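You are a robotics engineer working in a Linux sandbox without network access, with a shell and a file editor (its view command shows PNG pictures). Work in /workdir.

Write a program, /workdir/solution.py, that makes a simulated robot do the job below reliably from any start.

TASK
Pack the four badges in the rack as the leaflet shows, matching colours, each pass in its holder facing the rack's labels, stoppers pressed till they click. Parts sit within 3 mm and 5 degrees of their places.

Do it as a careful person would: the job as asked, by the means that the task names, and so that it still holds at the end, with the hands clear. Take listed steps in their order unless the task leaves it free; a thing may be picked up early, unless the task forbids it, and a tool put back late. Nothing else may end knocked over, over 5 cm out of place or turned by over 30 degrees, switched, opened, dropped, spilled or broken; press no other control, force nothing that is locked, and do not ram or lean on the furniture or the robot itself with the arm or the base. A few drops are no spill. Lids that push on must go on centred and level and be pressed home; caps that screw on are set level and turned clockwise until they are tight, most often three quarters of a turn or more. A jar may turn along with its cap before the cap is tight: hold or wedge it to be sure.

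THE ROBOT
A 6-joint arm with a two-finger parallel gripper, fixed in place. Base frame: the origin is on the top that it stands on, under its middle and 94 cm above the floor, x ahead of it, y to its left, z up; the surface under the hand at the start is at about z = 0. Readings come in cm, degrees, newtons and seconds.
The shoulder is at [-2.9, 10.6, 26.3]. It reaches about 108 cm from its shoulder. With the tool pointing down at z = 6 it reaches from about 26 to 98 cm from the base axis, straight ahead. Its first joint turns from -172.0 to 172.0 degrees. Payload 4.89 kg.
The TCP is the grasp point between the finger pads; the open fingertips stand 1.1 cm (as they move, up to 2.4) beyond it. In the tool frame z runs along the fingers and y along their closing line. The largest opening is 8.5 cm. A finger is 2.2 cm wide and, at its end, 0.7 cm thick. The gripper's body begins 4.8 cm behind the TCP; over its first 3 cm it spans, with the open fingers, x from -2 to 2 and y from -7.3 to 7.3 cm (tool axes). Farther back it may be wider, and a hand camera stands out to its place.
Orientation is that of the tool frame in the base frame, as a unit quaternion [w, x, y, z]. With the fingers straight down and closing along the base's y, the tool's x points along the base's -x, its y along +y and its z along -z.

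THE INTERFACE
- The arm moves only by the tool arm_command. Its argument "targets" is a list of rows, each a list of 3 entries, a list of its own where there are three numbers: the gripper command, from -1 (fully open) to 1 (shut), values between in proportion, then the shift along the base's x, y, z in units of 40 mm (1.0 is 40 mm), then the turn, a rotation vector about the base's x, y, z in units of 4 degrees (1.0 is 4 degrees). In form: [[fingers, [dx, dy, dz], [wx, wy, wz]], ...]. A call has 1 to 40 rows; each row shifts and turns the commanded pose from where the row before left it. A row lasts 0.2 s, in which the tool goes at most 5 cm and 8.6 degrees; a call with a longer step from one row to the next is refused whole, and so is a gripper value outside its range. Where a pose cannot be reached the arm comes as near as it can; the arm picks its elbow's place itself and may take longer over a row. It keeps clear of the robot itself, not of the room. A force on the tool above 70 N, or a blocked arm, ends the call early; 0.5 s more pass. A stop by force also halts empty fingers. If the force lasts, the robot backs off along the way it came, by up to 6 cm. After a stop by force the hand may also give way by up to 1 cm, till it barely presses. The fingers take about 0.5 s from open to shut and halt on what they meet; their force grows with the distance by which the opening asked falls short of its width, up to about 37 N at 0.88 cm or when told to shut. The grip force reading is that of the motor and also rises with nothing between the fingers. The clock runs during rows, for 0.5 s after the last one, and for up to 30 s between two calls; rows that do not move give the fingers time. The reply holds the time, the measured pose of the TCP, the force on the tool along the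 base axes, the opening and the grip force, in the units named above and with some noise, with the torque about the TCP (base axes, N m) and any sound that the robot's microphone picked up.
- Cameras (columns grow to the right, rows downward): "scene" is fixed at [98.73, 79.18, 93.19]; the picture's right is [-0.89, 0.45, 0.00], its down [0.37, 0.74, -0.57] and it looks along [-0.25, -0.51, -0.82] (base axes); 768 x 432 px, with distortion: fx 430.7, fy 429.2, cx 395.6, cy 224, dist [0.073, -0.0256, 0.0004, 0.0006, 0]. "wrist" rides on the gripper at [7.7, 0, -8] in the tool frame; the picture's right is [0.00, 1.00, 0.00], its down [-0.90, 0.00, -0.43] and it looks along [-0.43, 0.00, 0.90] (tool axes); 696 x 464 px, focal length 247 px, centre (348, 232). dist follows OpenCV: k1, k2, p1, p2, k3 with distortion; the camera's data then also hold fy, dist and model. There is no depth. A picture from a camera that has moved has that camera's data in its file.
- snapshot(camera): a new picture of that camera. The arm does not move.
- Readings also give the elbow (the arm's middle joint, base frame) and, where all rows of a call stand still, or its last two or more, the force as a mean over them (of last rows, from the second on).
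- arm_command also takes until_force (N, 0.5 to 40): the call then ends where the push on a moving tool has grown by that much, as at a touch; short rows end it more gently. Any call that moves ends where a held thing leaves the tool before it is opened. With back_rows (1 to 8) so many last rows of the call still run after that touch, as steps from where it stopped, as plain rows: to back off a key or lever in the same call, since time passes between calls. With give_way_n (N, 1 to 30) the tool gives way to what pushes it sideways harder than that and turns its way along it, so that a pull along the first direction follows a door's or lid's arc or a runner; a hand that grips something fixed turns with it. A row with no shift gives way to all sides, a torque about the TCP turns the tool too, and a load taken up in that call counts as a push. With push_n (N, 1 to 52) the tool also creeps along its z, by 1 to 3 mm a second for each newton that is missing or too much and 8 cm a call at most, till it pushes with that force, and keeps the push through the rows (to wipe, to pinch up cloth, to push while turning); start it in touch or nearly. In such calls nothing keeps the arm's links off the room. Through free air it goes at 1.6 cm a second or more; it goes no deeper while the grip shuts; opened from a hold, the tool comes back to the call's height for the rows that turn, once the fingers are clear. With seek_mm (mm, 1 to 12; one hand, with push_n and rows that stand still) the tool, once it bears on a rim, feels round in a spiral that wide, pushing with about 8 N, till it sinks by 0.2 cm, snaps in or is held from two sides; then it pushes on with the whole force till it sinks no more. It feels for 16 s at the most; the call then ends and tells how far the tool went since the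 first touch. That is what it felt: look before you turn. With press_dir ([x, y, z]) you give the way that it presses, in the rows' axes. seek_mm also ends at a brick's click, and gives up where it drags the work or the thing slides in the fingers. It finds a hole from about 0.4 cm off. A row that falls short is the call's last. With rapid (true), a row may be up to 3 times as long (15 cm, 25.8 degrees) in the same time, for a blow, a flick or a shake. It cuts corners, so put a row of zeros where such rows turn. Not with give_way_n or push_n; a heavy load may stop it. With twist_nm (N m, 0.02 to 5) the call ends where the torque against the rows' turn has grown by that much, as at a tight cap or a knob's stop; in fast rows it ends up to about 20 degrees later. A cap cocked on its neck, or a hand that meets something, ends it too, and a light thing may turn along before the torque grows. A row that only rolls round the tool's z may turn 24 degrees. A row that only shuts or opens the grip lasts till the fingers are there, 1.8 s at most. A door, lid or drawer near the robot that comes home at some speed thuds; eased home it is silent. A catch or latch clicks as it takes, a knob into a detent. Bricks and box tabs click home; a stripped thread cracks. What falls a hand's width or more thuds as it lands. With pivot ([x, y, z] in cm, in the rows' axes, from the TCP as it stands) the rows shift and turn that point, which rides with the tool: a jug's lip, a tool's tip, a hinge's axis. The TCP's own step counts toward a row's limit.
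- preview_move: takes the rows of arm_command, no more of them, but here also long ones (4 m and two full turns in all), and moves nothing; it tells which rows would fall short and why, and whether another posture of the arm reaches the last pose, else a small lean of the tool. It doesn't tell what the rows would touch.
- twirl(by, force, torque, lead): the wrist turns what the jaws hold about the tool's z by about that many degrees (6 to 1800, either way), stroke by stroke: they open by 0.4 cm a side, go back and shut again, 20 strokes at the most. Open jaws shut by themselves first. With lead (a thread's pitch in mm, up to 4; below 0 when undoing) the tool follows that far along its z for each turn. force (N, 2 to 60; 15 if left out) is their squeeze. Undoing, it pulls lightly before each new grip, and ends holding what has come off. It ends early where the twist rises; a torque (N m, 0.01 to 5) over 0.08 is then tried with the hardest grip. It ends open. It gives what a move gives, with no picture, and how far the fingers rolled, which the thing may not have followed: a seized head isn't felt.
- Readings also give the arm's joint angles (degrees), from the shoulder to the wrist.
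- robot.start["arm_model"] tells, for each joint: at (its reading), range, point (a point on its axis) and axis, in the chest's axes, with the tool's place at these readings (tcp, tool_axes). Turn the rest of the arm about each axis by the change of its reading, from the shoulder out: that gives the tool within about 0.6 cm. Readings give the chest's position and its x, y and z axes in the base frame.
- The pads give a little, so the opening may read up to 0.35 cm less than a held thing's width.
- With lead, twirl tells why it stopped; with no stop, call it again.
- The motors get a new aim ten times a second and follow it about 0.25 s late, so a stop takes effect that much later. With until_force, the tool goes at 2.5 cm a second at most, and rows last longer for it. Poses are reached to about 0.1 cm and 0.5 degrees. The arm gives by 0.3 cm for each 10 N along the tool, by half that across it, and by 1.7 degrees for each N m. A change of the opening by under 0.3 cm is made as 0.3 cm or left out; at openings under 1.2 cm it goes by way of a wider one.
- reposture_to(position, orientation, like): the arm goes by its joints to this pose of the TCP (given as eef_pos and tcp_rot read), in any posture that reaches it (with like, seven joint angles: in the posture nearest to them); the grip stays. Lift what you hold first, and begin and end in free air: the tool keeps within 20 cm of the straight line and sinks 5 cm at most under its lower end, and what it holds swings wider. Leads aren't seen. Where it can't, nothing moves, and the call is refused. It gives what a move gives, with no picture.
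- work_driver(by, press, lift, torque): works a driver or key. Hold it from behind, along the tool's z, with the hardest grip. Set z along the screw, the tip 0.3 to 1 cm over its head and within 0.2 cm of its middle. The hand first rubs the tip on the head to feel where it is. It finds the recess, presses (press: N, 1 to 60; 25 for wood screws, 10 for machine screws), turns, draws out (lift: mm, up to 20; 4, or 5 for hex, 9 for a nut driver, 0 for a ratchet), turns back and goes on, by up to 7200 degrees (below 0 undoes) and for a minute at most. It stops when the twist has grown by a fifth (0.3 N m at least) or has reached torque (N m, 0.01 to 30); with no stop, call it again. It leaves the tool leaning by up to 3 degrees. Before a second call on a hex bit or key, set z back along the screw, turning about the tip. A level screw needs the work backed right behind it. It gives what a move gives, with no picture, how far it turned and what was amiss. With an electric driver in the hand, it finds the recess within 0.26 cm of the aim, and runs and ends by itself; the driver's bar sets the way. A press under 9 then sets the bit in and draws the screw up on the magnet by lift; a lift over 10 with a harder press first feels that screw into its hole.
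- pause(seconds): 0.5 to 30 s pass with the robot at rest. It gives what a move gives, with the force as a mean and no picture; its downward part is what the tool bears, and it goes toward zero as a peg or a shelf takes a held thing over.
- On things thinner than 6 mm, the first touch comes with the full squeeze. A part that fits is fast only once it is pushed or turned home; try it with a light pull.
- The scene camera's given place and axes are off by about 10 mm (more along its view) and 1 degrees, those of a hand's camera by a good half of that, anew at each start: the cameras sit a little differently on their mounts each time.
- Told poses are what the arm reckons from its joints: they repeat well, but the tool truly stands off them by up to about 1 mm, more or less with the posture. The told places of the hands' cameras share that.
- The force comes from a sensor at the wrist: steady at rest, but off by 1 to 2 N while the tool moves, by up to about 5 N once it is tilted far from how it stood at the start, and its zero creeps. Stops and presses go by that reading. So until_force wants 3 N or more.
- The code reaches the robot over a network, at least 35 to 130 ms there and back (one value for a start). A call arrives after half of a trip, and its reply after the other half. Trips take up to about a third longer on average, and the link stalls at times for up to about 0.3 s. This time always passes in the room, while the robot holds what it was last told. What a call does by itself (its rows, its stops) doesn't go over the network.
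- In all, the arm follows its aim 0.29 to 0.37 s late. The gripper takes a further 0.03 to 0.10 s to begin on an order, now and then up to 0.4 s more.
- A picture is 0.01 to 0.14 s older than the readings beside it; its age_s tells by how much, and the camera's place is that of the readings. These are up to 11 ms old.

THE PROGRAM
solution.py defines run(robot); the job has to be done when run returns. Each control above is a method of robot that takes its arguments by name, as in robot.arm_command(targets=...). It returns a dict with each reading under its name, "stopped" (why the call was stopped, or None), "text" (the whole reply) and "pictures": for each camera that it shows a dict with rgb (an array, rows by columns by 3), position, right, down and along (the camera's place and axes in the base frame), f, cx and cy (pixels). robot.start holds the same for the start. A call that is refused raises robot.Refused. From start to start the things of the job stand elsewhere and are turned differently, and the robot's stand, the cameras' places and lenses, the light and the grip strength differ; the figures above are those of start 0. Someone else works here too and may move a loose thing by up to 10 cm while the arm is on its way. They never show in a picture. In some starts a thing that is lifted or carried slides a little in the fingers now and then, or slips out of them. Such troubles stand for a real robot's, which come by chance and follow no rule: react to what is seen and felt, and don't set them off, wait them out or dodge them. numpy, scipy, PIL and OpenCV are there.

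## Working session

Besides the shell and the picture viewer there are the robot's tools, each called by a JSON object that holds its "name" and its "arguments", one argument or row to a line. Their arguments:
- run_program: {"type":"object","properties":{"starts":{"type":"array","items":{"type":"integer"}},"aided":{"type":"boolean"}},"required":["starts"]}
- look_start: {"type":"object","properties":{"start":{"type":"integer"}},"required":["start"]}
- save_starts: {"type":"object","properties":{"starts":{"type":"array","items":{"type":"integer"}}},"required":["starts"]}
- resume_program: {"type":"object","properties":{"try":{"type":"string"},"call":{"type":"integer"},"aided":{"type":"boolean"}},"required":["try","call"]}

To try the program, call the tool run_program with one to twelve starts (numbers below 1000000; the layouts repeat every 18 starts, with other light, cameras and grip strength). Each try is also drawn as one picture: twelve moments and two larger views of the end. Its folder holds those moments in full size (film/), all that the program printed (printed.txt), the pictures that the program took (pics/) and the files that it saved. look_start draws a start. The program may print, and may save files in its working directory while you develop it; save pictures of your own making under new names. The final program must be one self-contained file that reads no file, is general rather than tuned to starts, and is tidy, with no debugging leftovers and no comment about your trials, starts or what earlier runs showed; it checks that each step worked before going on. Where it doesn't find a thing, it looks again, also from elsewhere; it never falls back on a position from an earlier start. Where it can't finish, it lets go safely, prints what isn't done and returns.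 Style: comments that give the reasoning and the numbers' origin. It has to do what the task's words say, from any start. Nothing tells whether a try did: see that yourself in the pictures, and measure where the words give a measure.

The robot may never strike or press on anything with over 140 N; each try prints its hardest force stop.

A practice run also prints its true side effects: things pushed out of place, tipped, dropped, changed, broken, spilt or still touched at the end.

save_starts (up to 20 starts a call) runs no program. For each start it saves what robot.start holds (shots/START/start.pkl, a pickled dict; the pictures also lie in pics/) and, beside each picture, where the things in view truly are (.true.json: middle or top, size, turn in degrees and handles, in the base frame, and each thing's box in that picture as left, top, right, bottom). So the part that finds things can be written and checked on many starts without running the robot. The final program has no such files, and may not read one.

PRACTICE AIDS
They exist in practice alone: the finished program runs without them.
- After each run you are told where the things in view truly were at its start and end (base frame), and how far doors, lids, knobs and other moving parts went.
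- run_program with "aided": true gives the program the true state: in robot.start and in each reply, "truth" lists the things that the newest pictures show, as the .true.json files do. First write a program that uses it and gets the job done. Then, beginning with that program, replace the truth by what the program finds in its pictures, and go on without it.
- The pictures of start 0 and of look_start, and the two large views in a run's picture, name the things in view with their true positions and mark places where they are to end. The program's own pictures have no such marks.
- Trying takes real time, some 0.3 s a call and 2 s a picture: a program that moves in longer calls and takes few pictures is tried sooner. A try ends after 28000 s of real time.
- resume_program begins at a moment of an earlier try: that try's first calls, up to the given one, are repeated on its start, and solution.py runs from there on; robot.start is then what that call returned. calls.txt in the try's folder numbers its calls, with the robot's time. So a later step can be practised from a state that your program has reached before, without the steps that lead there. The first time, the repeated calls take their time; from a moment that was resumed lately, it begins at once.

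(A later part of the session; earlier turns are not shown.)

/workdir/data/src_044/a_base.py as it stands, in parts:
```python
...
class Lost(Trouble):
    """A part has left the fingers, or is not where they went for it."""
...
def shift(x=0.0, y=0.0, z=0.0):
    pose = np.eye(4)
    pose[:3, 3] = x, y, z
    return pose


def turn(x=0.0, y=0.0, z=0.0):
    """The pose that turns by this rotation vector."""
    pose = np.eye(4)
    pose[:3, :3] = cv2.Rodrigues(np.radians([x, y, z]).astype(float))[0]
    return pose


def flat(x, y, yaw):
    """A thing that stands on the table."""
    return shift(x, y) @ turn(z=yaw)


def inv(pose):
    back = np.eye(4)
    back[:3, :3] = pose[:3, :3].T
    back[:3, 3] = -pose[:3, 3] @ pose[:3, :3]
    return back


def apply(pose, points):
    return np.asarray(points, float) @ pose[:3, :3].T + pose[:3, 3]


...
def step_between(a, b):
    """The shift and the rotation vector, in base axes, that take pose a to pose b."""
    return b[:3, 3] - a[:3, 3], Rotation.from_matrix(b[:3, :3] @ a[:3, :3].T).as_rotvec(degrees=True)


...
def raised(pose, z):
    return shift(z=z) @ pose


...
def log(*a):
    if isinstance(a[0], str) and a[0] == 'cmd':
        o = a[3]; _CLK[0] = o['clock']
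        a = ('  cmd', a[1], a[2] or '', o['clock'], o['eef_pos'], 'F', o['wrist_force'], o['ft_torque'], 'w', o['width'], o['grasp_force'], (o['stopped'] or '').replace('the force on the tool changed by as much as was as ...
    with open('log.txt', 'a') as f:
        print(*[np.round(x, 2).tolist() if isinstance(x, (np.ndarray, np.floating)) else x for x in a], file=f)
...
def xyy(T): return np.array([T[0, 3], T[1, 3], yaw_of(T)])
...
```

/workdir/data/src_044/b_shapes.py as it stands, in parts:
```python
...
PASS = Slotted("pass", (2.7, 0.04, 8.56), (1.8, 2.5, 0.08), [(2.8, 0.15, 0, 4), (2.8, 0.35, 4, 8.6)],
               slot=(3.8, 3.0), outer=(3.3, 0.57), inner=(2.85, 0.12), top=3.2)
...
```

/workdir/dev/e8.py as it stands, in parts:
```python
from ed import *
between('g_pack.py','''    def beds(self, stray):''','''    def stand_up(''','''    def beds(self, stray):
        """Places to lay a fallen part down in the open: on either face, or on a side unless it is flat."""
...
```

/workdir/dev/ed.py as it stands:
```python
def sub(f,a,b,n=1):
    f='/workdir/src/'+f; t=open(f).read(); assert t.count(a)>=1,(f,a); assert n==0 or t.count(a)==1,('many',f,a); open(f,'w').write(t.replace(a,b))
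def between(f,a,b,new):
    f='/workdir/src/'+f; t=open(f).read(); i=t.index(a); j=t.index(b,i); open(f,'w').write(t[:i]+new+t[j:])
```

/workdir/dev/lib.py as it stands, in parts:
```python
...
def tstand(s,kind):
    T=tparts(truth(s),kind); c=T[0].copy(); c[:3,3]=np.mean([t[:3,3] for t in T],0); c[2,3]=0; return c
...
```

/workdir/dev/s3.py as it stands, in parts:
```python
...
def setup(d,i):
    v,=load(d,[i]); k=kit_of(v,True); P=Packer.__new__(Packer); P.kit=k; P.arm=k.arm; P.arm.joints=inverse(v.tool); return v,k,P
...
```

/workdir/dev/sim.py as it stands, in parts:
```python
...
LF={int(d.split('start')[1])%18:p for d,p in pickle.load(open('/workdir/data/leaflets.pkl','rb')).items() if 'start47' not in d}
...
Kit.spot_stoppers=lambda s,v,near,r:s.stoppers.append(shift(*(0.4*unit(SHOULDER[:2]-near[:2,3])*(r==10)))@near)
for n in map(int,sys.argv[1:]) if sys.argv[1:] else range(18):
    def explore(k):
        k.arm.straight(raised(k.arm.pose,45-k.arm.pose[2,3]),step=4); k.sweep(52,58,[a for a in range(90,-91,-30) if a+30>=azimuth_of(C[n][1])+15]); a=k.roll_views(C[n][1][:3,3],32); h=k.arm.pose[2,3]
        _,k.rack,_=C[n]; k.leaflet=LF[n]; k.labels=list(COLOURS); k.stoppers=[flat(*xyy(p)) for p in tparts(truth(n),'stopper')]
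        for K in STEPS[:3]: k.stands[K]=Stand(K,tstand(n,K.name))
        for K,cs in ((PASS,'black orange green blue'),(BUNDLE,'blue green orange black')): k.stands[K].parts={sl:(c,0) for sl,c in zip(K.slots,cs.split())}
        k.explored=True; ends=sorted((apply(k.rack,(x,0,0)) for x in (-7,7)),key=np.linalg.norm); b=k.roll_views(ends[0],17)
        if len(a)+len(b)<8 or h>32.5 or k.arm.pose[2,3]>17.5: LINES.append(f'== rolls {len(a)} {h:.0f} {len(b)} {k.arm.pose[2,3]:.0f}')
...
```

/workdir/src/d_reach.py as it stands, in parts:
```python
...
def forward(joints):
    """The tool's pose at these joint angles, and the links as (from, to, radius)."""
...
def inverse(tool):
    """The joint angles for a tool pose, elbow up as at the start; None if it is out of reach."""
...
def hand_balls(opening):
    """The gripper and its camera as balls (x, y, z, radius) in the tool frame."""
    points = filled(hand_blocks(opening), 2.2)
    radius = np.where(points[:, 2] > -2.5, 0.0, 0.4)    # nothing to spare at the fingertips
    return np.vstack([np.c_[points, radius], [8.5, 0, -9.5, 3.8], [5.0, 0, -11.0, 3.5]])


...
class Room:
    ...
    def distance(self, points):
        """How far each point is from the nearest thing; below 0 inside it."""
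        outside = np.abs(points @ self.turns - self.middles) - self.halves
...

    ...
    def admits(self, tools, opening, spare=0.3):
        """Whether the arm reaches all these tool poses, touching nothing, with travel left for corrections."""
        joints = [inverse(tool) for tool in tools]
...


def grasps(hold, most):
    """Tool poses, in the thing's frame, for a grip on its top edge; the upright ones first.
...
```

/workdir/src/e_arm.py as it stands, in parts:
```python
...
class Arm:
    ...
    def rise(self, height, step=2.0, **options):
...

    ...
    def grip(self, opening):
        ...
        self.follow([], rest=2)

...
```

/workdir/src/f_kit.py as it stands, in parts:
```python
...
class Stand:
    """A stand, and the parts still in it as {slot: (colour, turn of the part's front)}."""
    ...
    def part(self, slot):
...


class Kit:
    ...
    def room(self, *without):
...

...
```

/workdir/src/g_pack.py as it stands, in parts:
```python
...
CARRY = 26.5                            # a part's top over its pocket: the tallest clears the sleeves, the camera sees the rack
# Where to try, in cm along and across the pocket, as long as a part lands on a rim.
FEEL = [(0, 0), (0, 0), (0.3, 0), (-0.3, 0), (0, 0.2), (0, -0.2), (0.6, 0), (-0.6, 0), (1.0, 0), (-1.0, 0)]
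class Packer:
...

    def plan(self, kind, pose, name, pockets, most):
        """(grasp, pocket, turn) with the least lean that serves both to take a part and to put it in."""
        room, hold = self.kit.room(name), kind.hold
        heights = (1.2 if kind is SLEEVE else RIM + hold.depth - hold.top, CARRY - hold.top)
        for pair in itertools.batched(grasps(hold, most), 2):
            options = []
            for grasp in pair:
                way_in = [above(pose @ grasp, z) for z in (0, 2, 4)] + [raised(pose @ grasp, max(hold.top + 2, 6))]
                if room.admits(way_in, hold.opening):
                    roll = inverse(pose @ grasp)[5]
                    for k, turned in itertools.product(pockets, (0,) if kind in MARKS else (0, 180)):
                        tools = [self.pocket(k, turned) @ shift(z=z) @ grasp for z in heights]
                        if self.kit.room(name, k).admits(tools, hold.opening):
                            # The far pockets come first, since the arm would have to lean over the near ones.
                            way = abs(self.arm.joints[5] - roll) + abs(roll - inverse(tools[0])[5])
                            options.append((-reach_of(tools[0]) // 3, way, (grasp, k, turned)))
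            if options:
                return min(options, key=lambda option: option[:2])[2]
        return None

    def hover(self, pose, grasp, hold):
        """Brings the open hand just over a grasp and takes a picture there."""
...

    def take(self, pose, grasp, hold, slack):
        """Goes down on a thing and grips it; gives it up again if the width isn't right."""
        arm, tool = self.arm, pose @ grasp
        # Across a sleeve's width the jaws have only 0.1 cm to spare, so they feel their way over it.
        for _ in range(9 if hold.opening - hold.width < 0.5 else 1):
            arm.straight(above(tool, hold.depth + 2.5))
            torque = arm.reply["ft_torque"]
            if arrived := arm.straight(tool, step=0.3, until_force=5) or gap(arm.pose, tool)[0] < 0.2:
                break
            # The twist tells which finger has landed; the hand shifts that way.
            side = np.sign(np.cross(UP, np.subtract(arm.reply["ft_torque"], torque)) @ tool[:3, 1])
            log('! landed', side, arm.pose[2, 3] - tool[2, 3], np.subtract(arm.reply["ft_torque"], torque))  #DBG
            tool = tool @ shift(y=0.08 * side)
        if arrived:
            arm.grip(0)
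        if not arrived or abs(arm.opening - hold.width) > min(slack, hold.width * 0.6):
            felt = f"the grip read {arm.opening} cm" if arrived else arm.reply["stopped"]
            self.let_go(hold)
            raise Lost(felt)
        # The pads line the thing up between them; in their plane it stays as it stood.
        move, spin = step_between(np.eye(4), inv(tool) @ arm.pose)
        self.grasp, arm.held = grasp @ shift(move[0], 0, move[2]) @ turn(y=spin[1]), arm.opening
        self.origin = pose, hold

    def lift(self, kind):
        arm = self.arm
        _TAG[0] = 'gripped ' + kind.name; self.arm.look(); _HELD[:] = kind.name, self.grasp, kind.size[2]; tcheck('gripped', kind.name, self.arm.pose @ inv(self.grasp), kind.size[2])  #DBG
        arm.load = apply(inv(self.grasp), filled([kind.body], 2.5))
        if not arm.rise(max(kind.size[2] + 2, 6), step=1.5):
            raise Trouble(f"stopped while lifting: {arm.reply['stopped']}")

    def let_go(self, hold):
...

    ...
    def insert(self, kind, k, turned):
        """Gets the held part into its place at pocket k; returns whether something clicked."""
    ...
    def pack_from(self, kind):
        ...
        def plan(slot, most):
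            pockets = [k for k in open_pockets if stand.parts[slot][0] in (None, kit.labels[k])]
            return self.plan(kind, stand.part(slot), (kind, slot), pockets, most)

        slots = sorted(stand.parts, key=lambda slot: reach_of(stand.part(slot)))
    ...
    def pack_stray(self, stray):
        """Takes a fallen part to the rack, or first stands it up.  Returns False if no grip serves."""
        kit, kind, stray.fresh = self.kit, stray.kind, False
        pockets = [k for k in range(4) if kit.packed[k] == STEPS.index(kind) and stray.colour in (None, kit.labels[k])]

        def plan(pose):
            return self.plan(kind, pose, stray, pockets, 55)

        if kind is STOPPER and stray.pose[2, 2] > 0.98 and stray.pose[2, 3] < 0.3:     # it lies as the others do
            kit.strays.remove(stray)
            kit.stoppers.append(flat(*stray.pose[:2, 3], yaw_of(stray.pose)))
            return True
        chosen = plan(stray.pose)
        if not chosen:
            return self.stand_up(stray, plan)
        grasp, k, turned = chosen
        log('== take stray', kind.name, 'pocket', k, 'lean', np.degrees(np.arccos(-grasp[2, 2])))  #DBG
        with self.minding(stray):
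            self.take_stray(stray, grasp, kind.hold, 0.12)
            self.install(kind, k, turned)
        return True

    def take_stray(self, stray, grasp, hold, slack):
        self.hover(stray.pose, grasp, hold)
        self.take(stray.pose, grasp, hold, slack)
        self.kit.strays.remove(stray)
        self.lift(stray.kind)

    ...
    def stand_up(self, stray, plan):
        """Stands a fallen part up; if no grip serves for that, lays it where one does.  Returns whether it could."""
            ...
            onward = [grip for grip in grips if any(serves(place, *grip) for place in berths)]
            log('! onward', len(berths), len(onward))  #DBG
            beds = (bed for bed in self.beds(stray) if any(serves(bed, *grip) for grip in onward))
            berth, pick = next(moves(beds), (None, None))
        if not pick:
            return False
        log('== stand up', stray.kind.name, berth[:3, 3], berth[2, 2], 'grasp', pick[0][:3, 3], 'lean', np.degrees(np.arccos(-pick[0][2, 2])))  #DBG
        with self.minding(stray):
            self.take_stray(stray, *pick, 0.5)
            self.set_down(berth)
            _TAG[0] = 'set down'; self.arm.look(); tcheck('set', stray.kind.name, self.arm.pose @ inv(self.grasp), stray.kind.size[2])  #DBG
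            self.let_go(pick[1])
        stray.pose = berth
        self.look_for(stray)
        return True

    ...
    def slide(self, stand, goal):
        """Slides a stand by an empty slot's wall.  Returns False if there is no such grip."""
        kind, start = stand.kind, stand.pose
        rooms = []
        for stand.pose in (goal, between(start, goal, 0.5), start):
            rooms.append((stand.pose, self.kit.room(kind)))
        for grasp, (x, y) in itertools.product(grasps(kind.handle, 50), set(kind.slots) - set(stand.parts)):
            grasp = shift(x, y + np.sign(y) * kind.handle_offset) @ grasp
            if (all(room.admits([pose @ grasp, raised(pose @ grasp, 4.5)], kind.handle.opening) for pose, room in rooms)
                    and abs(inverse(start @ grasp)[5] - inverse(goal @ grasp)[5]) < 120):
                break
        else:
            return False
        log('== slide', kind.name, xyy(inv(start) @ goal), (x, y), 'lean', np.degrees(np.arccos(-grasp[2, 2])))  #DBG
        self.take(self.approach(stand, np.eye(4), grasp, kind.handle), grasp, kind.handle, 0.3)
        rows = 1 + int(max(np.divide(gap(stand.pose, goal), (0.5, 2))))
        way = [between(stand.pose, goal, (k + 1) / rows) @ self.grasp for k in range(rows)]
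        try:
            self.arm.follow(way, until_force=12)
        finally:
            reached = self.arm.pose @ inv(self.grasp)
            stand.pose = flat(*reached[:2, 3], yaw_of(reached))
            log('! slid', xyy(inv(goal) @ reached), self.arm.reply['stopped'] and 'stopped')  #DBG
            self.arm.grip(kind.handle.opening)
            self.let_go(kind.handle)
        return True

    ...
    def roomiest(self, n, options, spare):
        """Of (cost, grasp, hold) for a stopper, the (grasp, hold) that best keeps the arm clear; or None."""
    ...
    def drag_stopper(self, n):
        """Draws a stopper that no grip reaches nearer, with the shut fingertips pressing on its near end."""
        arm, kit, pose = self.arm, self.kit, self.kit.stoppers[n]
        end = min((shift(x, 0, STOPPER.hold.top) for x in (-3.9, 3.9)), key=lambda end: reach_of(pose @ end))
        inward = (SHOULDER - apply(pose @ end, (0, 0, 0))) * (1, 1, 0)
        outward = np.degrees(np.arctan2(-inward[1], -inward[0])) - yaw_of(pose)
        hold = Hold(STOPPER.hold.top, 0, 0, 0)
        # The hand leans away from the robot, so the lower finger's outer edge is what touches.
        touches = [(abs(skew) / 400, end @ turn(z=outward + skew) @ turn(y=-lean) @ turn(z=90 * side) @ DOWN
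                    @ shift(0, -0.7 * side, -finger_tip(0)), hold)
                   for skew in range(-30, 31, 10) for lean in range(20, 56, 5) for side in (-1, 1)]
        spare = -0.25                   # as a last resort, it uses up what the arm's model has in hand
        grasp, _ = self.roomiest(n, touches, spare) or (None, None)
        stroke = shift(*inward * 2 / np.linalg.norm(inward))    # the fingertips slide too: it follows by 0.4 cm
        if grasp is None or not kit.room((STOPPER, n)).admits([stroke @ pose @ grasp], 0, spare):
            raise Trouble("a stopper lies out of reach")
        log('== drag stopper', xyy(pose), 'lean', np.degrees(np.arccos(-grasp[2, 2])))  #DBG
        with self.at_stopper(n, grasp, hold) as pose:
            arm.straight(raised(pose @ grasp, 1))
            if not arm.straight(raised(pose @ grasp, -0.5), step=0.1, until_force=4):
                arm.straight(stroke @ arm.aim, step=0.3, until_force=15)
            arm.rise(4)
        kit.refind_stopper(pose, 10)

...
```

```bash
cd /workdir/dev; python - <<'EOF'
t=open('sim.py').read()
t=t.replace("for n in map(int,sys.argv[1:]) if sys.argv[1:] else range(18):","NOISE=float(os.environ.get('NOISE',0)); rng=np.random.default_rng()\ndef jit(p,s=1): return p@shift(*rng.normal(0,NOISE*s,2))@turn(z=rng.normal(0,NOISE*s*2))\nfor n in map(int,sys.argv[1:]) if sys.argv[1:] else range(18):")
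t=t.replace("_,k.rack,_=C[n]; k.leaflet=LF[n];","k.rack=jit(C[n][1],0.5); k.leaflet=jit(LF[n]);").replace("[flat(*xyy(p)) for p in","[jit(flat(*xyy(p))) for p in").replace("Stand(K,tstand(n,K.name))","Stand(K,jit(tstand(n,K.name)))")
open('sim.py','w').write(t)
EOF
cat > e_tmp.py <<'EOF'
from ed import *
sub('g_pack.py', """        for grasp, (x, y) in itertools.product(grasps(kind.handle, 50), set(kind.slots) - set(stand.parts)):
            grasp = shift(x, y + np.sign(y) * kind.handle_offset) @ grasp
            if (all(room.admits([pose @ grasp, raised(pose @ grasp, 4.5)], kind.handle.opening) for pose, room in rooms)
                    and abs(inverse(start @ grasp)[5] - inverse(goal @ grasp)[5]) < 120):
                break
""", """        walls = [shift(x + along, y + np.sign(y) * kind.handle_offset)
                 for along in (0, -1, 1, -2, 2) for x, y in kind.slots if (x, y) not in stand.parts]
        for grasp in (wall @ grasp for grasp in grasps(kind.handle, 50) for wall in walls):
            if (all(room.admits([pose @ grasp, raised(pose @ grasp, 4.5)], kind.handle.opening) for pose, room in rooms)
                    and abs(inverse(start @ grasp)[5] - inverse(goal @ grasp)[5]) < 120):
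                break
""")
sub('g_pack.py', "xyy(inv(start) @ goal), (x, y), 'lean'", "xyy(inv(start) @ goal), grasp[:2, 3], 'lean'")
sub('g_pack.py', "        walls = [shift(x + along", "        spots = [shift(x + along")
sub('g_pack.py', "(wall @ grasp for grasp in grasps(kind.handle, 50) for wall in walls)", "(spot @ grasp for grasp in grasps(kind.handle, 50) for spot in spots)")
EOF
python e_tmp.py; (NOISE=0.25 timeout 560 python sim.py 9 9 9 9 9 9 1 1 1 5 5 5 13 13 16 16 17 17 > /tmp/s1.txt 2>&1 &) ; NOISE=0.25 timeout 560 python sim.py 3 3 3 3 3 3 7 7 7 7 14 14 14 2 2 2 4 4 4 > /tmp/s2.txt 2>&1; sleep 30; cat /tmp/s1.txt /tmp/s2.txt | grep -v "All four\|Not done\|^Setback" | sed 's/drag stopper [^|]*|/D/g; s/\(setback [^|]*|\)\1*/\1/g' | cut -c1-200
```

```text
9|2767|h3.5 l1.0 T3|7s|study B 1|slide B [-3,-12,-45] [6,-4] L20|slide B [-6,10,45] [6,-4] L20
9|2781|h3.5 l0.9 T2|7s|study B 1|slide B [-3,-12,-45] [5,-4] L20|slide B [-6,10,45] [5,-4] L20
9|2790|h3.5 l0.4 T3|7s|study B 1|slide B [-3,-12,-45] [5,-4] L20|slide B [-6,10,45] [5,-4] L20
9|2780|h3.5 l0.3 T2|8s|study B 1|slide B [-3,-12,-45] [6,-4] L15|slide B [-6,10,45] [6,-4] L15
9|2780|h3.5 l0.4 T2|8s|study B 1|slide B [-3,-12,-45] [6,-4] L20|slide B [-6,10,45] [6,-4] L20
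9|2786|h3.5 l0.9 T3|11s|study B 1|slide B [-3,-12,-45] [6,-4] L20|slide B [-6,10,45] [6,-4] L20
1|2774|h16.9 l0.3 T3|12s|study B 1|slide B [-1,-4,-60] [-3,-4] L15|slide B [-3,3,60] [-3,-4] L15
1|2776|h16.9 l0.4 T3|7s|study B 1|slide B [-1,-4,-60] [-3,-4] L15|slide B [-3,3,60] [-3,-4] L15
1|2734|h16.9 l3.9 T1|6s|study B 1|slide B [-1,-6,-30] [5,-4] L0|slide B [-2,6,30] [5,-4] L0
5|2823|h18.6 l0.6 T14|16s|rolls 4 35 4 17|study B 1|slide B [1,-2,-60] [5,-4] L15|slide B [-2,0,60] [7,-4] L5
5|2820|h18.6 l0.9 T14|13s|rolls 4 35 4 17|study B 1|slide B [1,-2,-60] [5,-4] L15|slide B [-2,0,60] [6,-4] L10
5|2816|h18.7 l0.4 T43|16s|rolls 4 35 4 17|study B 1|slide B [1,-2,-60] [5,-4] L15|slide B [-2,0,60] [6,-4] L10
3|2879|h0.5 l-0.2 T14|5s|DDDfetch stopper [83,-66,1] to [63,-36,91] [-3,1,-30] L40
3|2961|h1.3 l-0.2 T12|6s|DDDDDDfetch stopper [82,-65,2] to [63,-36,92] [-3,1,-30] L35
3|2907|h0.5 l-0.2 T14|5s|DDDDfetch stopper [82,-66,0] to [63,-36,90] [-3,1,-30] L40
3|2915|h0.5 l-0.1 T14|5s|DDDDfetch stopper [82,-66,2] to [63,-36,92] [-3,1,-30] L40
3|2879|h0.5 l-0.2 T14|5s|DDDDfetch stopper [82,-66,1] to [63,-36,91] [-3,1,-30] L40
3|2961|h1.2 l-0.2 T12|6s|DDDDDDfetch stopper [82,-65,0] to [63,-36,90] [-3,1,-30] L35
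7|2862|h14.3 l0.3 T12|4s|slide S [-1,-2,15] [-5,-5] L0|slide S [1,2,-15] [-5,-5] L0|fetch stopper [98,42,-130] to [77,26,-40] [1,-0,165] L30
7|2854|h14.2 l0.1 T14|5s|slide S [-1,-2,0] [-5,-5] L0|slide S [1,2,-0] [-5,-5] L0|fetch stopper [99,43,-130] to [77,26,-40] [1,-0,165] L35
7|2865|h14.2 l0.1 T68|5s|slide S [-1,-2,15] [-5,-5] L0|slide S [1,2,-15] [-5,-5] L0|fetch stopper [99,42,-130] to [78,26,140] [3,0,-165] L40
7|2802|h14.4 l0.3 T13|5s|slide S [-1,-2,15] [-5,-5] L0|slide S [1,2,-15] [-5,-5] L0|fetch stopper [98,42,-130] to [77,26,-40] [3,0,-165] L35
14|2703|h4.4 l0.5 T23|5s|fetch stopper [102,20,-11] to [67,22,124] [-3,-1,30] L35
14|2711|h4.6 l0.5 T23|5s|fetch stopper [102,20,-11] to [67,22,124] [-3,-1,30] L35
14|2700|h4.5 l0.5 T23|5s|fetch stopper [102,20,-10] to [67,22,125] [-3,-1,30] L35
2|2706|h4.3 l1.7 T2|6s|study S 1|slide S [-1,-4,30] [5,-5] L0|slide S [3,3,-30] [5,-5] L0
2|2728|h4.3 l3.1 T2|5s|study S 1|slide S [-1,-4,30] [-5,-5] L0|slide S [3,3,-30] [-5,-5] L0
2|2696|h4.3 l3.2 T2|5s|study S 1|slide S [-1,-4,30] [-5,-5] L0|slide S [3,3,-30] [-5,-5] L0
4|2680|h44.7 l11.9 T1|5s
4|2678|h44.5 l12.2 T1|3s
4|2679|h44.7 l11.6 T1|4s
```

```bash
cd /workdir/dev; tail -n +25 /tmp/s1.txt | grep -v "All four\|Not done\|^Setback" | cut -c1-160; (NOISE=0.6 timeout 500 python sim.py 9 9 9 9 9 9 9 9 9 9 1 1 1 5 5 5 13 13 16 16 17 17 > /tmp/s1.txt 2>&1 &) ; NOISE=0.6 timeout 500 python sim.py 3 3 3 3 7 7 7 7 14 14 14 2 2 2 4 4 4 4 4 0 6 8 10 11 12 15 0 6 8 10 11 12 15 > /tmp/s2.txt 2>&1; sleep 60; cat /tmp/s1.txt /tmp/s2.txt | grep -c "All four"; cat /tmp/s1.txt /tmp/s2.txt | grep "setback\|TROUBLE\|Error\|ouble" | sed 's/drag stopper [^|]*|/D/g; s/\(setback [^|]*|\)\1*/\1/g' | cut -c1-200;  cat /tmp/s1.txt /tmp/s2.txt | grep -c "^[0-9]*|"
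```

```text
13|2726|h17.1 l1.3 T19|7s|study B 1|slide B [5,-4,-30] [6,-4] L0|slide B [-6,1,30] [6,-4] L0
13|2726|h17.0 l1.3 T19|6s|study B 1|slide B [5,-4,-30] [6,-4] L0|slide B [-6,1,30] [6,-4] L0
16|2711|h14.8 l5.8 T1|5s|study B 1|slide B [3,-3,-15] [5,-4] L0|slide B [-3,2,15] [5,-4] L0
16|2715|h14.7 l5.6 T1|5s|study B 1|slide B [3,-3,-15] [5,-4] L0|slide B [-3,2,15] [5,-4] L0
38
39
```

```bash
sleep 45; cat /tmp/s1.txt /tmp/s2.txt | grep -v "^All four" | sed 's/drag stopper [^|]*|/D/g; s/\(setback [^|]*|\)\1*/\1/g' | cut -c1-110 | awk -F'|' '{ if ($1 ~ /^[0-9]+$/) printf "%s:%s:%s ", $1,$3,$4; else print }' | uniq -c | cut -c1-900
```

```text
grep: (standard input): binary file matches
```

```bash
pgrep -f sim.py; cat /tmp/s1.txt /tmp/s2.txt | tr -d '\0' | grep -v "^All four" | sed 's/drag stopper [^|]*|/D/g; s/\(setback [^|]*|\)\1*/\1/g' | cut -c1-110 | awk -F'|' '{ if ($1 ~ /^[0-9]+$/) printf "%s:%s:%s ", $1,$3,$4; else print }' | uniq -c | cut -c1-1400
```

```text
17183
17186
      1 9:h3.5 l0.6 T3:16s 9:h3.5 l1.5 T2:11s 9:h3.5 l0.6 T3:8s 9:h3.5 l1.8 T3:11s Setback: no bundle is within reach
      6 Setback: no bundle is within reach
      1 Stopped: too many tries at one part
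      1 Not done: badge 1 of 4 lacks its pass, stopper
      1 Not done: badge 2 of 4 lacks its bundle, pass, stopper
      1 Not done: badge 3 of 4 lacks its pass, stopper
      1 Not done: badge 4 of 4 lacks its bundle, pass, stopper
      1 9:h3.5 l0.7 T0:241s 9:h3.5 l0.7 T3:11s 9:h3.5 l0.8 T2:10s 9:h3.5 l0.8 T3:11s 17:h15.7 l2.5 T0:8s 17:h15.7 l2.4 T0:11s Setback: a stopper lies out of reach
      6 Setback: a stopper lies out of reach
      1 Stopped: too many tries at one part
      1 Not done: badge 4 of 4 lacks its stopper
      1 3:h1.3 l1.0 T0:11s 3:h1.3 l-0.1 T33:11s 3:h0.5 l-0.0 T14:6s 3:h0.6 l-0.2 T14:6s 7:h14.3 l0.3 T10:6s 7:h14.3 l0.5 T11:8s 7:h14.2 l0.4 T10:8s 7:h14.3 l0.5 T10:8s 14:h4.6 l0.4 T23:7s 14:h4.6 l0.3 T5:6s 14:h4.2 l0.5 T23:6s 2:h4.3 l1.7 T2:8s 2:h4.3 l3.0 T1:7s 2:h4.3 l1.7 T22:8s 4:h44.4 l7.5 T2:6s 4:h44.7 l11.3 T1:5s 4:h44.5 l12.1 T1:5s 4:h44.7 l11.7 T1:5s 4:h44.5 l11.6 T2:5s 0:h14.6 l6.7 T0:5s 6:h7.0 l3.6 T0:6s 8:h15.2 l4.8 T0:5s 10:h3.9 l5.5 T1:5s 11:h15.2 l7.0 T1:5s 12:h7.9 l8.3 T1:5s 15:h3.2 l4.5 T0:6s 0:h14.5 l8.0 T0:6s 6:h7.0 l4.2 T0:6s 8:h15.2 l4.0 T0:5s 10:h3.9 l5.2 T1:5s 11:h15.6 l5.1 T2:6s 12:h7.9 l7.6 T1:5s 15:h3.2 l4.5 T0:6s 
```

```bash
cd /workdir/dev; pkill -f sim.py; cat > e_tmp.py <<'EOF'
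from ed import *
sub('g_pack.py', """        for stand.pose in (goal, between(start, goal, 0.5), start):
            rooms.append((stand.pose, self.kit.room(kind)))
""", """        for stand.pose in (goal, between(start, goal, 0.5), start):
            rooms.insert(0, (stand.pose, self.kit.room(kind)))
""")
sub('g_pack.py', """        for grasp in (spot @ grasp for grasp in grasps(kind.handle, 50) for spot in spots):
            if (all(room.admits([pose @ grasp, raised(pose @ grasp, 4.5)], kind.handle.opening) for pose, room in rooms)
                    and abs(inverse(start @ grasp)[5] - inverse(goal @ grasp)[5]) < 120):
                break
""", """        grips = [spot @ grasp for grasp in grasps(kind.handle, 50) for spot in spots]
        for spare, grasp in itertools.product((0.3, LAST_RESORT), grips):
            if (all(room.admits([pose @ grasp, raised(pose @ grasp, 4.5)], kind.handle.opening, spare)
                    for pose, room in rooms) and abs(inverse(start @ grasp)[5] - inverse(goal @ grasp)[5]) < 120):
                break
""")
sub('g_pack.py', """        spare = -0.25                   # as a last resort, it uses up what the arm's model has in hand
        grasp, _ = self.roomiest(n, touches, spare) or (None, None)""", """        grasp, _ = self.roomiest(n, touches, LAST_RESORT) or (None, None)""")
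sub('g_pack.py', "admits([stroke @ pose @ grasp], 0, spare)", "admits([stroke @ pose @ grasp], 0, LAST_RESORT)")
sub('g_pack.py', "# Where to try, in cm along", "LAST_RESORT = -0.25                     # a clearance that uses up what the arm's model has in hand\n# Where to try, in cm along")
EOF
python e_tmp.py; cat > t6.py <<'EOF'
from s3 import *
v,k,P=setup('052_start128',165)
s=k.strays[0]; room=k.room(s); print(apply(inv(k.stands[PASS].pose),apply(s.pose,[(-2.7,0,0),(2.7,0,0),(-2.7,0,8.56),(2.7,0,8.56)])))
def parts(q,opening=2.5):
    tool,links=forward(q)
    hb=hand_balls(opening); pts=apply(tool,hb[:,:3]); d=room.distance(pts)-hb[:,3]
    return np.array([d.min()]+[(room.distance(np.linspace(a,b,20))-r).min() for a,b,r in links]).round(1), hb[d.argmin(),:3].round(1)
for depth,op in ((1.8,2.5),(1.1,1.5)):
  for a in (0,10,20,30):
    h=PASS.hold._replace(depth=depth,opening=op); pose=s.pose@shift(z=8.56-depth/2)@turn(x=a)@shift(z=depth/2-8.56)
    for g in grasps(h,0):
        T=pose@g; q=inverse(T); print(depth,a,round(np.degrees(np.arccos(-T[2,2]))),None if q is None else (q.round(),*parts(q,op)))
EOF
python t6.py; sed -n '/^def finger_tip/,/^class/p' ../src/c_vision.py | head -40
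```

```text
[[ 3.07 -2.41  0.97]
 [-2.33 -2.29  0.96]
 [ 3.24  5.3   4.69]
 [-2.16  5.42  4.68]]
1.8 0 64 (array([  6.,  63., 127., 247.,  52.,  68.]), array([ 0.7,  5.1, 12.8, 14. , -5.8, -5.9, -4.2, -1.3]), array([ 1.1, -1.2,  2.4]))
1.8 0 64 (array([   6.,   63.,  127.,  247.,   52., -112.]), array([ 0.7,  5.1, 12.8, 14. , -5.8, -5.9, -4.2, -1.3]), array([-1.1,  1.2,  2.4]))
1.8 10 74 (array([  4.,  71., 122., 262.,  47.,  75.]), array([-0.4,  2.4,  8.7,  9.1, -6.3, -5.9, -4.3, -4. ]), array([-2. , -6.2, -4.8]))
1.8 10 74 (array([   4.,   71.,  122.,  262.,   47., -105.]), array([-0.4,  2.4,  8.7,  9.1, -6.3, -5.9, -4.3, -4. ]), array([ 2. ,  6.2, -4.8]))
1.8 20 84 None
1.8 20 84 None
1.8 30 94 None
1.8 30 94 None
1.1 0 64 (array([  5.,  63., 128., 247.,  51.,  68.]), array([ 1.1,  5.1, 12.9, 14.2, -5.2, -5.6, -4.1, -1.7]), array([ 1.1, -0.8,  2.4]))
1.1 0 64 (array([   5.,   63.,  128.,  247.,   51., -112.]), array([ 1.1,  5.1, 12.9, 14.2, -5.2, -5.6, -4.1, -1.7]), array([-1.1,  0.8,  2.4]))
1.1 10 74 (array([  3.,  71., 123., 262.,  47.,  75.]), array([ 0. ,  2.5,  8.6,  9. , -5.5, -6.2, -4.3, -4.2]), array([-2. , -6. , -4.8]))
1.1 10 74 (array([   3.,   71.,  123.,  262.,   47., -105.]), array([ 0. ,  2.5,  8.6,  9. , -5.5, -6.2, -4.3, -4.2]), array([ 2. ,  6. , -4.8]))
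1.1 20 84 None
1.1 20 84 None
1.1 30 94 None
1.1 30 94 None
def finger_tip(opening):
    """How far the fingertips stand beyond the TCP: they swing on 5.7 cm links."""
    return np.sqrt(5.715 ** 2 - (opening / 2 - 0.49) ** 2) - 3.3 + 0.1 * opening / 8.5


def hand_blocks(opening):
    """The gripper in the tool frame: pad, finger, links and palm of each side, and a box opposite the camera."""
    tip, y = finger_tip(opening), opening / 2
    side = [((-1.1, y, tip - 3.75), (1.1, y + 0.7, tip)),
            ((-1.35, y + 0.4, tip - 6.0), (1.35, y + 1.5, tip - 1.3)),
            ((-1.35, y + 0.4, tip - 6.0), (1.35, y + 3.0, tip - 4.0)),
            ((-2.0, y - 0.3, tip - 8.0), (2.0, y + 3.3, tip - 4.9)),
            ((-2.0, 0.0, -9.0), (2.0, 5.8 + 0.3 * y, -4.8))]
    mirrored = [((a[0], -b[1], a[2]), (b[0], -a[1], b[2])) for a, b in side]
    return np.array(side + mirrored + [((-5.4, -1.8, -11.9), (-2.0, 1.8, -8.2))])


def corners_of(low, high):
    return np.array(list(itertools.product(*zip(low, high))))


class Mount:
```

```bash
cd /workdir/dev; cat > e_tmp.py <<'EOF'
from ed import *
sub('g_pack.py', '''    def plan(self, kind, pose, name, pockets, most):
        """(grasp, pocket, turn) with the least lean that serves both to take a part and to put it in."""
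''', '''    def plan(self, kind, pose, name, pockets, most, aside=0):
        """(grasp, pocket, turn) with the least lean that serves both to take a part and to put it in."""
''')
sub('g_pack.py', "        for pair in itertools.batched(grasps(hold, most), 2):\n", "        for pair in itertools.batched((shift(aside) @ grasp for grasp in grasps(hold, most)), 2):\n")
sub('g_pack.py', '''            return self.plan(kind, stand.part(slot), (kind, slot), pockets, most)
''', '''            # A pass that has fallen into the stand may lean on this one, so it is then gripped by its outer half.
            outward = -np.sign((inv(stand.part(slot)) @ stand.pose)[0, 3]) * (kind is PASS and bool(kit.strays))
            return self.plan(kind, stand.part(slot), (kind, slot), pockets, most, 1.4 * outward)
''')
between('g_pack.py', "        if arrived:\n            arm.grip(0)", "    def lift(self", '''        if arrived:
            arm.grip(0)
        # The pads line the thing up between them; in their plane it stays as it stood.
        move, spin = step_between(np.eye(4), inv(tool) @ arm.pose)
        if arrived and askew:
            arm.rise(4, step=0.5)
        if not arrived or abs(arm.opening - hold.width) > min(slack, hold.width * 0.6):
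            felt = f"the grip read {arm.opening} cm" if arrived else arm.reply["stopped"]
            self.let_go(hold)
            raise Lost(felt)
        self.grasp, arm.held = grasp @ shift(move[0], 0, move[2]) @ turn(y=spin[1]), arm.opening
        self.origin = pose, hold

''')
sub('g_pack.py', '''    def take(self, pose, grasp, hold, slack):
        """Goes down on a thing and grips it; gives it up again if the width isn't right."""
''', '''    def take(self, pose, grasp, hold, slack, askew=False):
        """Goes down on a thing and grips it; gives it up again if the width isn't right.

        A thing that lies askew to the pads shows its width only once it is lifted enough to tip into line.
        """
''')
sub('g_pack.py', '''        chosen = plan(stray.pose)
        if not chosen:
            return self.stand_up(stray, plan)
''', '''        # A pass that slants more than the hand can is gripped askew, by well under the pads' angle of friction.
        top = shift(z=kind.hold.top - kind.hold.depth / 2)
        for askew in (0, 12, -12, 24, -24) if kind is PASS else (0,):
            pose = stray.pose @ top @ turn(x=askew) @ inv(top)
            if chosen := plan(pose):
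                break
        else:
            return self.stand_up(stray, plan)
''')
sub('g_pack.py', "            self.take_stray(stray, grasp, kind.hold, 0.12)\n", "            self.take_stray(stray, pose, grasp, kind.hold, 0.12, askew)\n")
sub('g_pack.py', '''    def take_stray(self, stray, grasp, hold, slack):
        self.hover(stray.pose, grasp, hold)
        self.take(stray.pose, grasp, hold, slack)
''', '''    def take_stray(self, stray, pose, grasp, hold, slack, askew=False):
        self.hover(pose, grasp, hold)
        self.take(pose, grasp, hold, slack, askew)
''')
sub('g_pack.py', "self.take_stray(stray, *pick, 0.5)", "self.take_stray(stray, stray.pose, *pick, 0.5)")
sub('g_pack.py', "log('== take stray', kind.name, 'pocket', k,", "log('== take stray', kind.name, 'askew', askew, 'pocket', k,")
EOF
python e_tmp.py; cat > t6.py <<'EOF'
from s3 import *
v,k,P=setup('052_start128',165)
s=k.strays[0]; top=shift(z=7.66)
for a in (0,-12,-24,-30):
    pose=s.pose@top@turn(x=a)@inv(top); c=P.plan(PASS,pose,s,[1],55); print(a,c and (np.degrees(np.arccos(-c[0][2,2])),np.degrees(np.arccos(-(pose@c[0])[2,2]))))
EOF
python t6.py; cd ..; tail -4 runs/052_start128/calls.txt | cut -c1-100; grep -n "snapshot" runs/052_start128/calls.txt | tail -3 | cut -c1-100
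```

```text
0 None
-12 None
-24 None
-30 (np.float64(50.0), np.float64(57.83110556279731))
545 1289.7 s snapshot
546 1291.7 s arm_command
547 1293.4 s arm_command
548 1293.5 s snapshot
544:544 1277.9 s snapshot
545:545 1289.7 s snapshot
548:548 1293.5 s snapshot
```

```bash
cd /workdir/dev; cat > t6.py <<'EOF'
from s3 import *
v,k,P=setup('052_start128',165)
s=k.strays[0]; top=shift(z=7.66); room=k.room(s)
def parts(q,opening=2.5):
    tool,links=forward(q)
    hb=hand_balls(opening); pts=apply(tool,hb[:,:3]); d=room.distance(pts)-hb[:,3]
    return np.array([d.min()]+[(room.distance(np.linspace(a,b,20))-r).min() for a,b,r in links]).round(1), hb[d.argmin(),:3].round(1)
for a in (-24,-30):
    pose=s.pose@top@turn(x=a)@inv(top)
    for g in list(grasps(PASS.hold,40))[::6]:
        T=pose@g; q=inverse(T); print(a,round(np.degrees(np.arccos(-T[2,2]))),None if q is None else (q.round(),*parts(q)))
EOF
python t6.py
```

```text
-24 40 (array([ 12.,  44., 129., 206.,  67.,  60.]), array([ 1.2, 11.5, 22.4, 24.9, -3.8, -4.2, -0.9,  9.4]), array([-1.1,  1.2,  2.4]))
-24 41 (array([ 17.,  45., 129., 214.,  79.,  66.]), array([ 1.2, 11.5, 21.8, 24.1, -4. , -4.2, -1.4,  9.1]), array([1.1, 1.2, 2.4]))
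-24 43 (array([  5.,  42., 126., 188.,  52.,  48.]), array([ 1.2, 10.9, 23.2, 25.9, -4. , -4.1,  0.6,  9.5]), array([-1.1,  1.2,  2.4]))
-24 46 (array([ 26.,  49., 127., 221.,  99.,  73.]), array([ 1.2, 11.5, 20.3, 22.5, -3.6, -4. , -0.3,  8.8]), array([1.1, 1.2, 2.4]))
-24 49 (array([  1.,  41., 120., 161.,  41.,  32.]), array([ 1.2, 10.4, 23.5, 26.2, -3.2, -4. ,  3.4,  7.7]), array([-1.1,  1.2,  2.4]))
-24 54 (array([ 34.,  54., 122., 223., 120.,  77.]), array([ 1.2, 11.5, 18.5, 20.5, -1.8, -2.1,  4. ,  7.4]), array([1.1, 1.2, 2.4]))
-30 34 (array([ 13.,  40., 127., 196.,  71.,  60.]), array([ 1.1, 11.5, 24. , 26.6, -2.4, -3.1,  1.7,  9.7]), array([-1.1,  1.2,  2.4]))
-30 36 (array([ 18.,  42., 127., 204.,  83.,  65.]), array([ 1.1, 11.5, 23.4, 25.9, -2.1, -2.7,  1. ,  9.6]), array([1.1, 1.2, 2.4]))
-30 37 (array([  7.,  39., 124., 178.,  56.,  49.]), array([ 1.1, 11.5, 24.6, 27.3, -2.1, -2.9,  3.3,  9.5]), array([-1.1,  1.2,  2.4]))
-30 41 (array([ 27.,  45., 126., 211., 102.,  72.]), array([ 1.1, 11.5, 21.8, 24.1, -1.1, -1.6,  1.4,  8.8]), array([1.1, 1.2, 2.4]))
-30 44 (array([  3.,  39., 117., 155.,  46.,  34.]), array([ 1.1, 11.1, 24.3, 27. , -0.5, -1.4,  5.8,  8.5]), array([-1.1,  1.2,  2.4]))
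-30 51 (array([ 35.,  51., 121., 214., 121.,  77.]), array([ 1.1, 11.5, 19.7, 21.8,  0.2, -0.1,  4.9,  7.4]), array([1.1, 1.2, 2.4]))
```

```bash
cd /workdir && wc -l src/*.py && python build.py dbg && cat build.py && ls runs | tail -5
```

```text
   143 src/a_base.py
   147 src/b_shapes.py
   430 src/c_vision.py
   163 src/d_reach.py
   140 src/dd_fallen.py
   135 src/e_arm.py
   478 src/f_kit.py
   674 src/g_pack.py
  2310 total
import glob,re,sys
def build(debug=True,extra=''):
    t=''.join(open(f).read() for f in sorted(glob.glob('/workdir/src/*.py')))
    if not debug:
        t=re.sub(r'(?ms)^[ \t]*#DBG\{\n.*?^[ \t]*#DBG\}\n','',t)
        t=''.join(l for l in t.splitlines(True) if '#DBG' not in l)
    return t+extra
if __name__=='__main__':
    extra=open(sys.argv[2]).read() if len(sys.argv)>2 else ''
    open('/workdir/solution.py','w').write(build(sys.argv[1]!='final',extra))
053_start135
053_start136
053_start137
053_start138
053_start148
```

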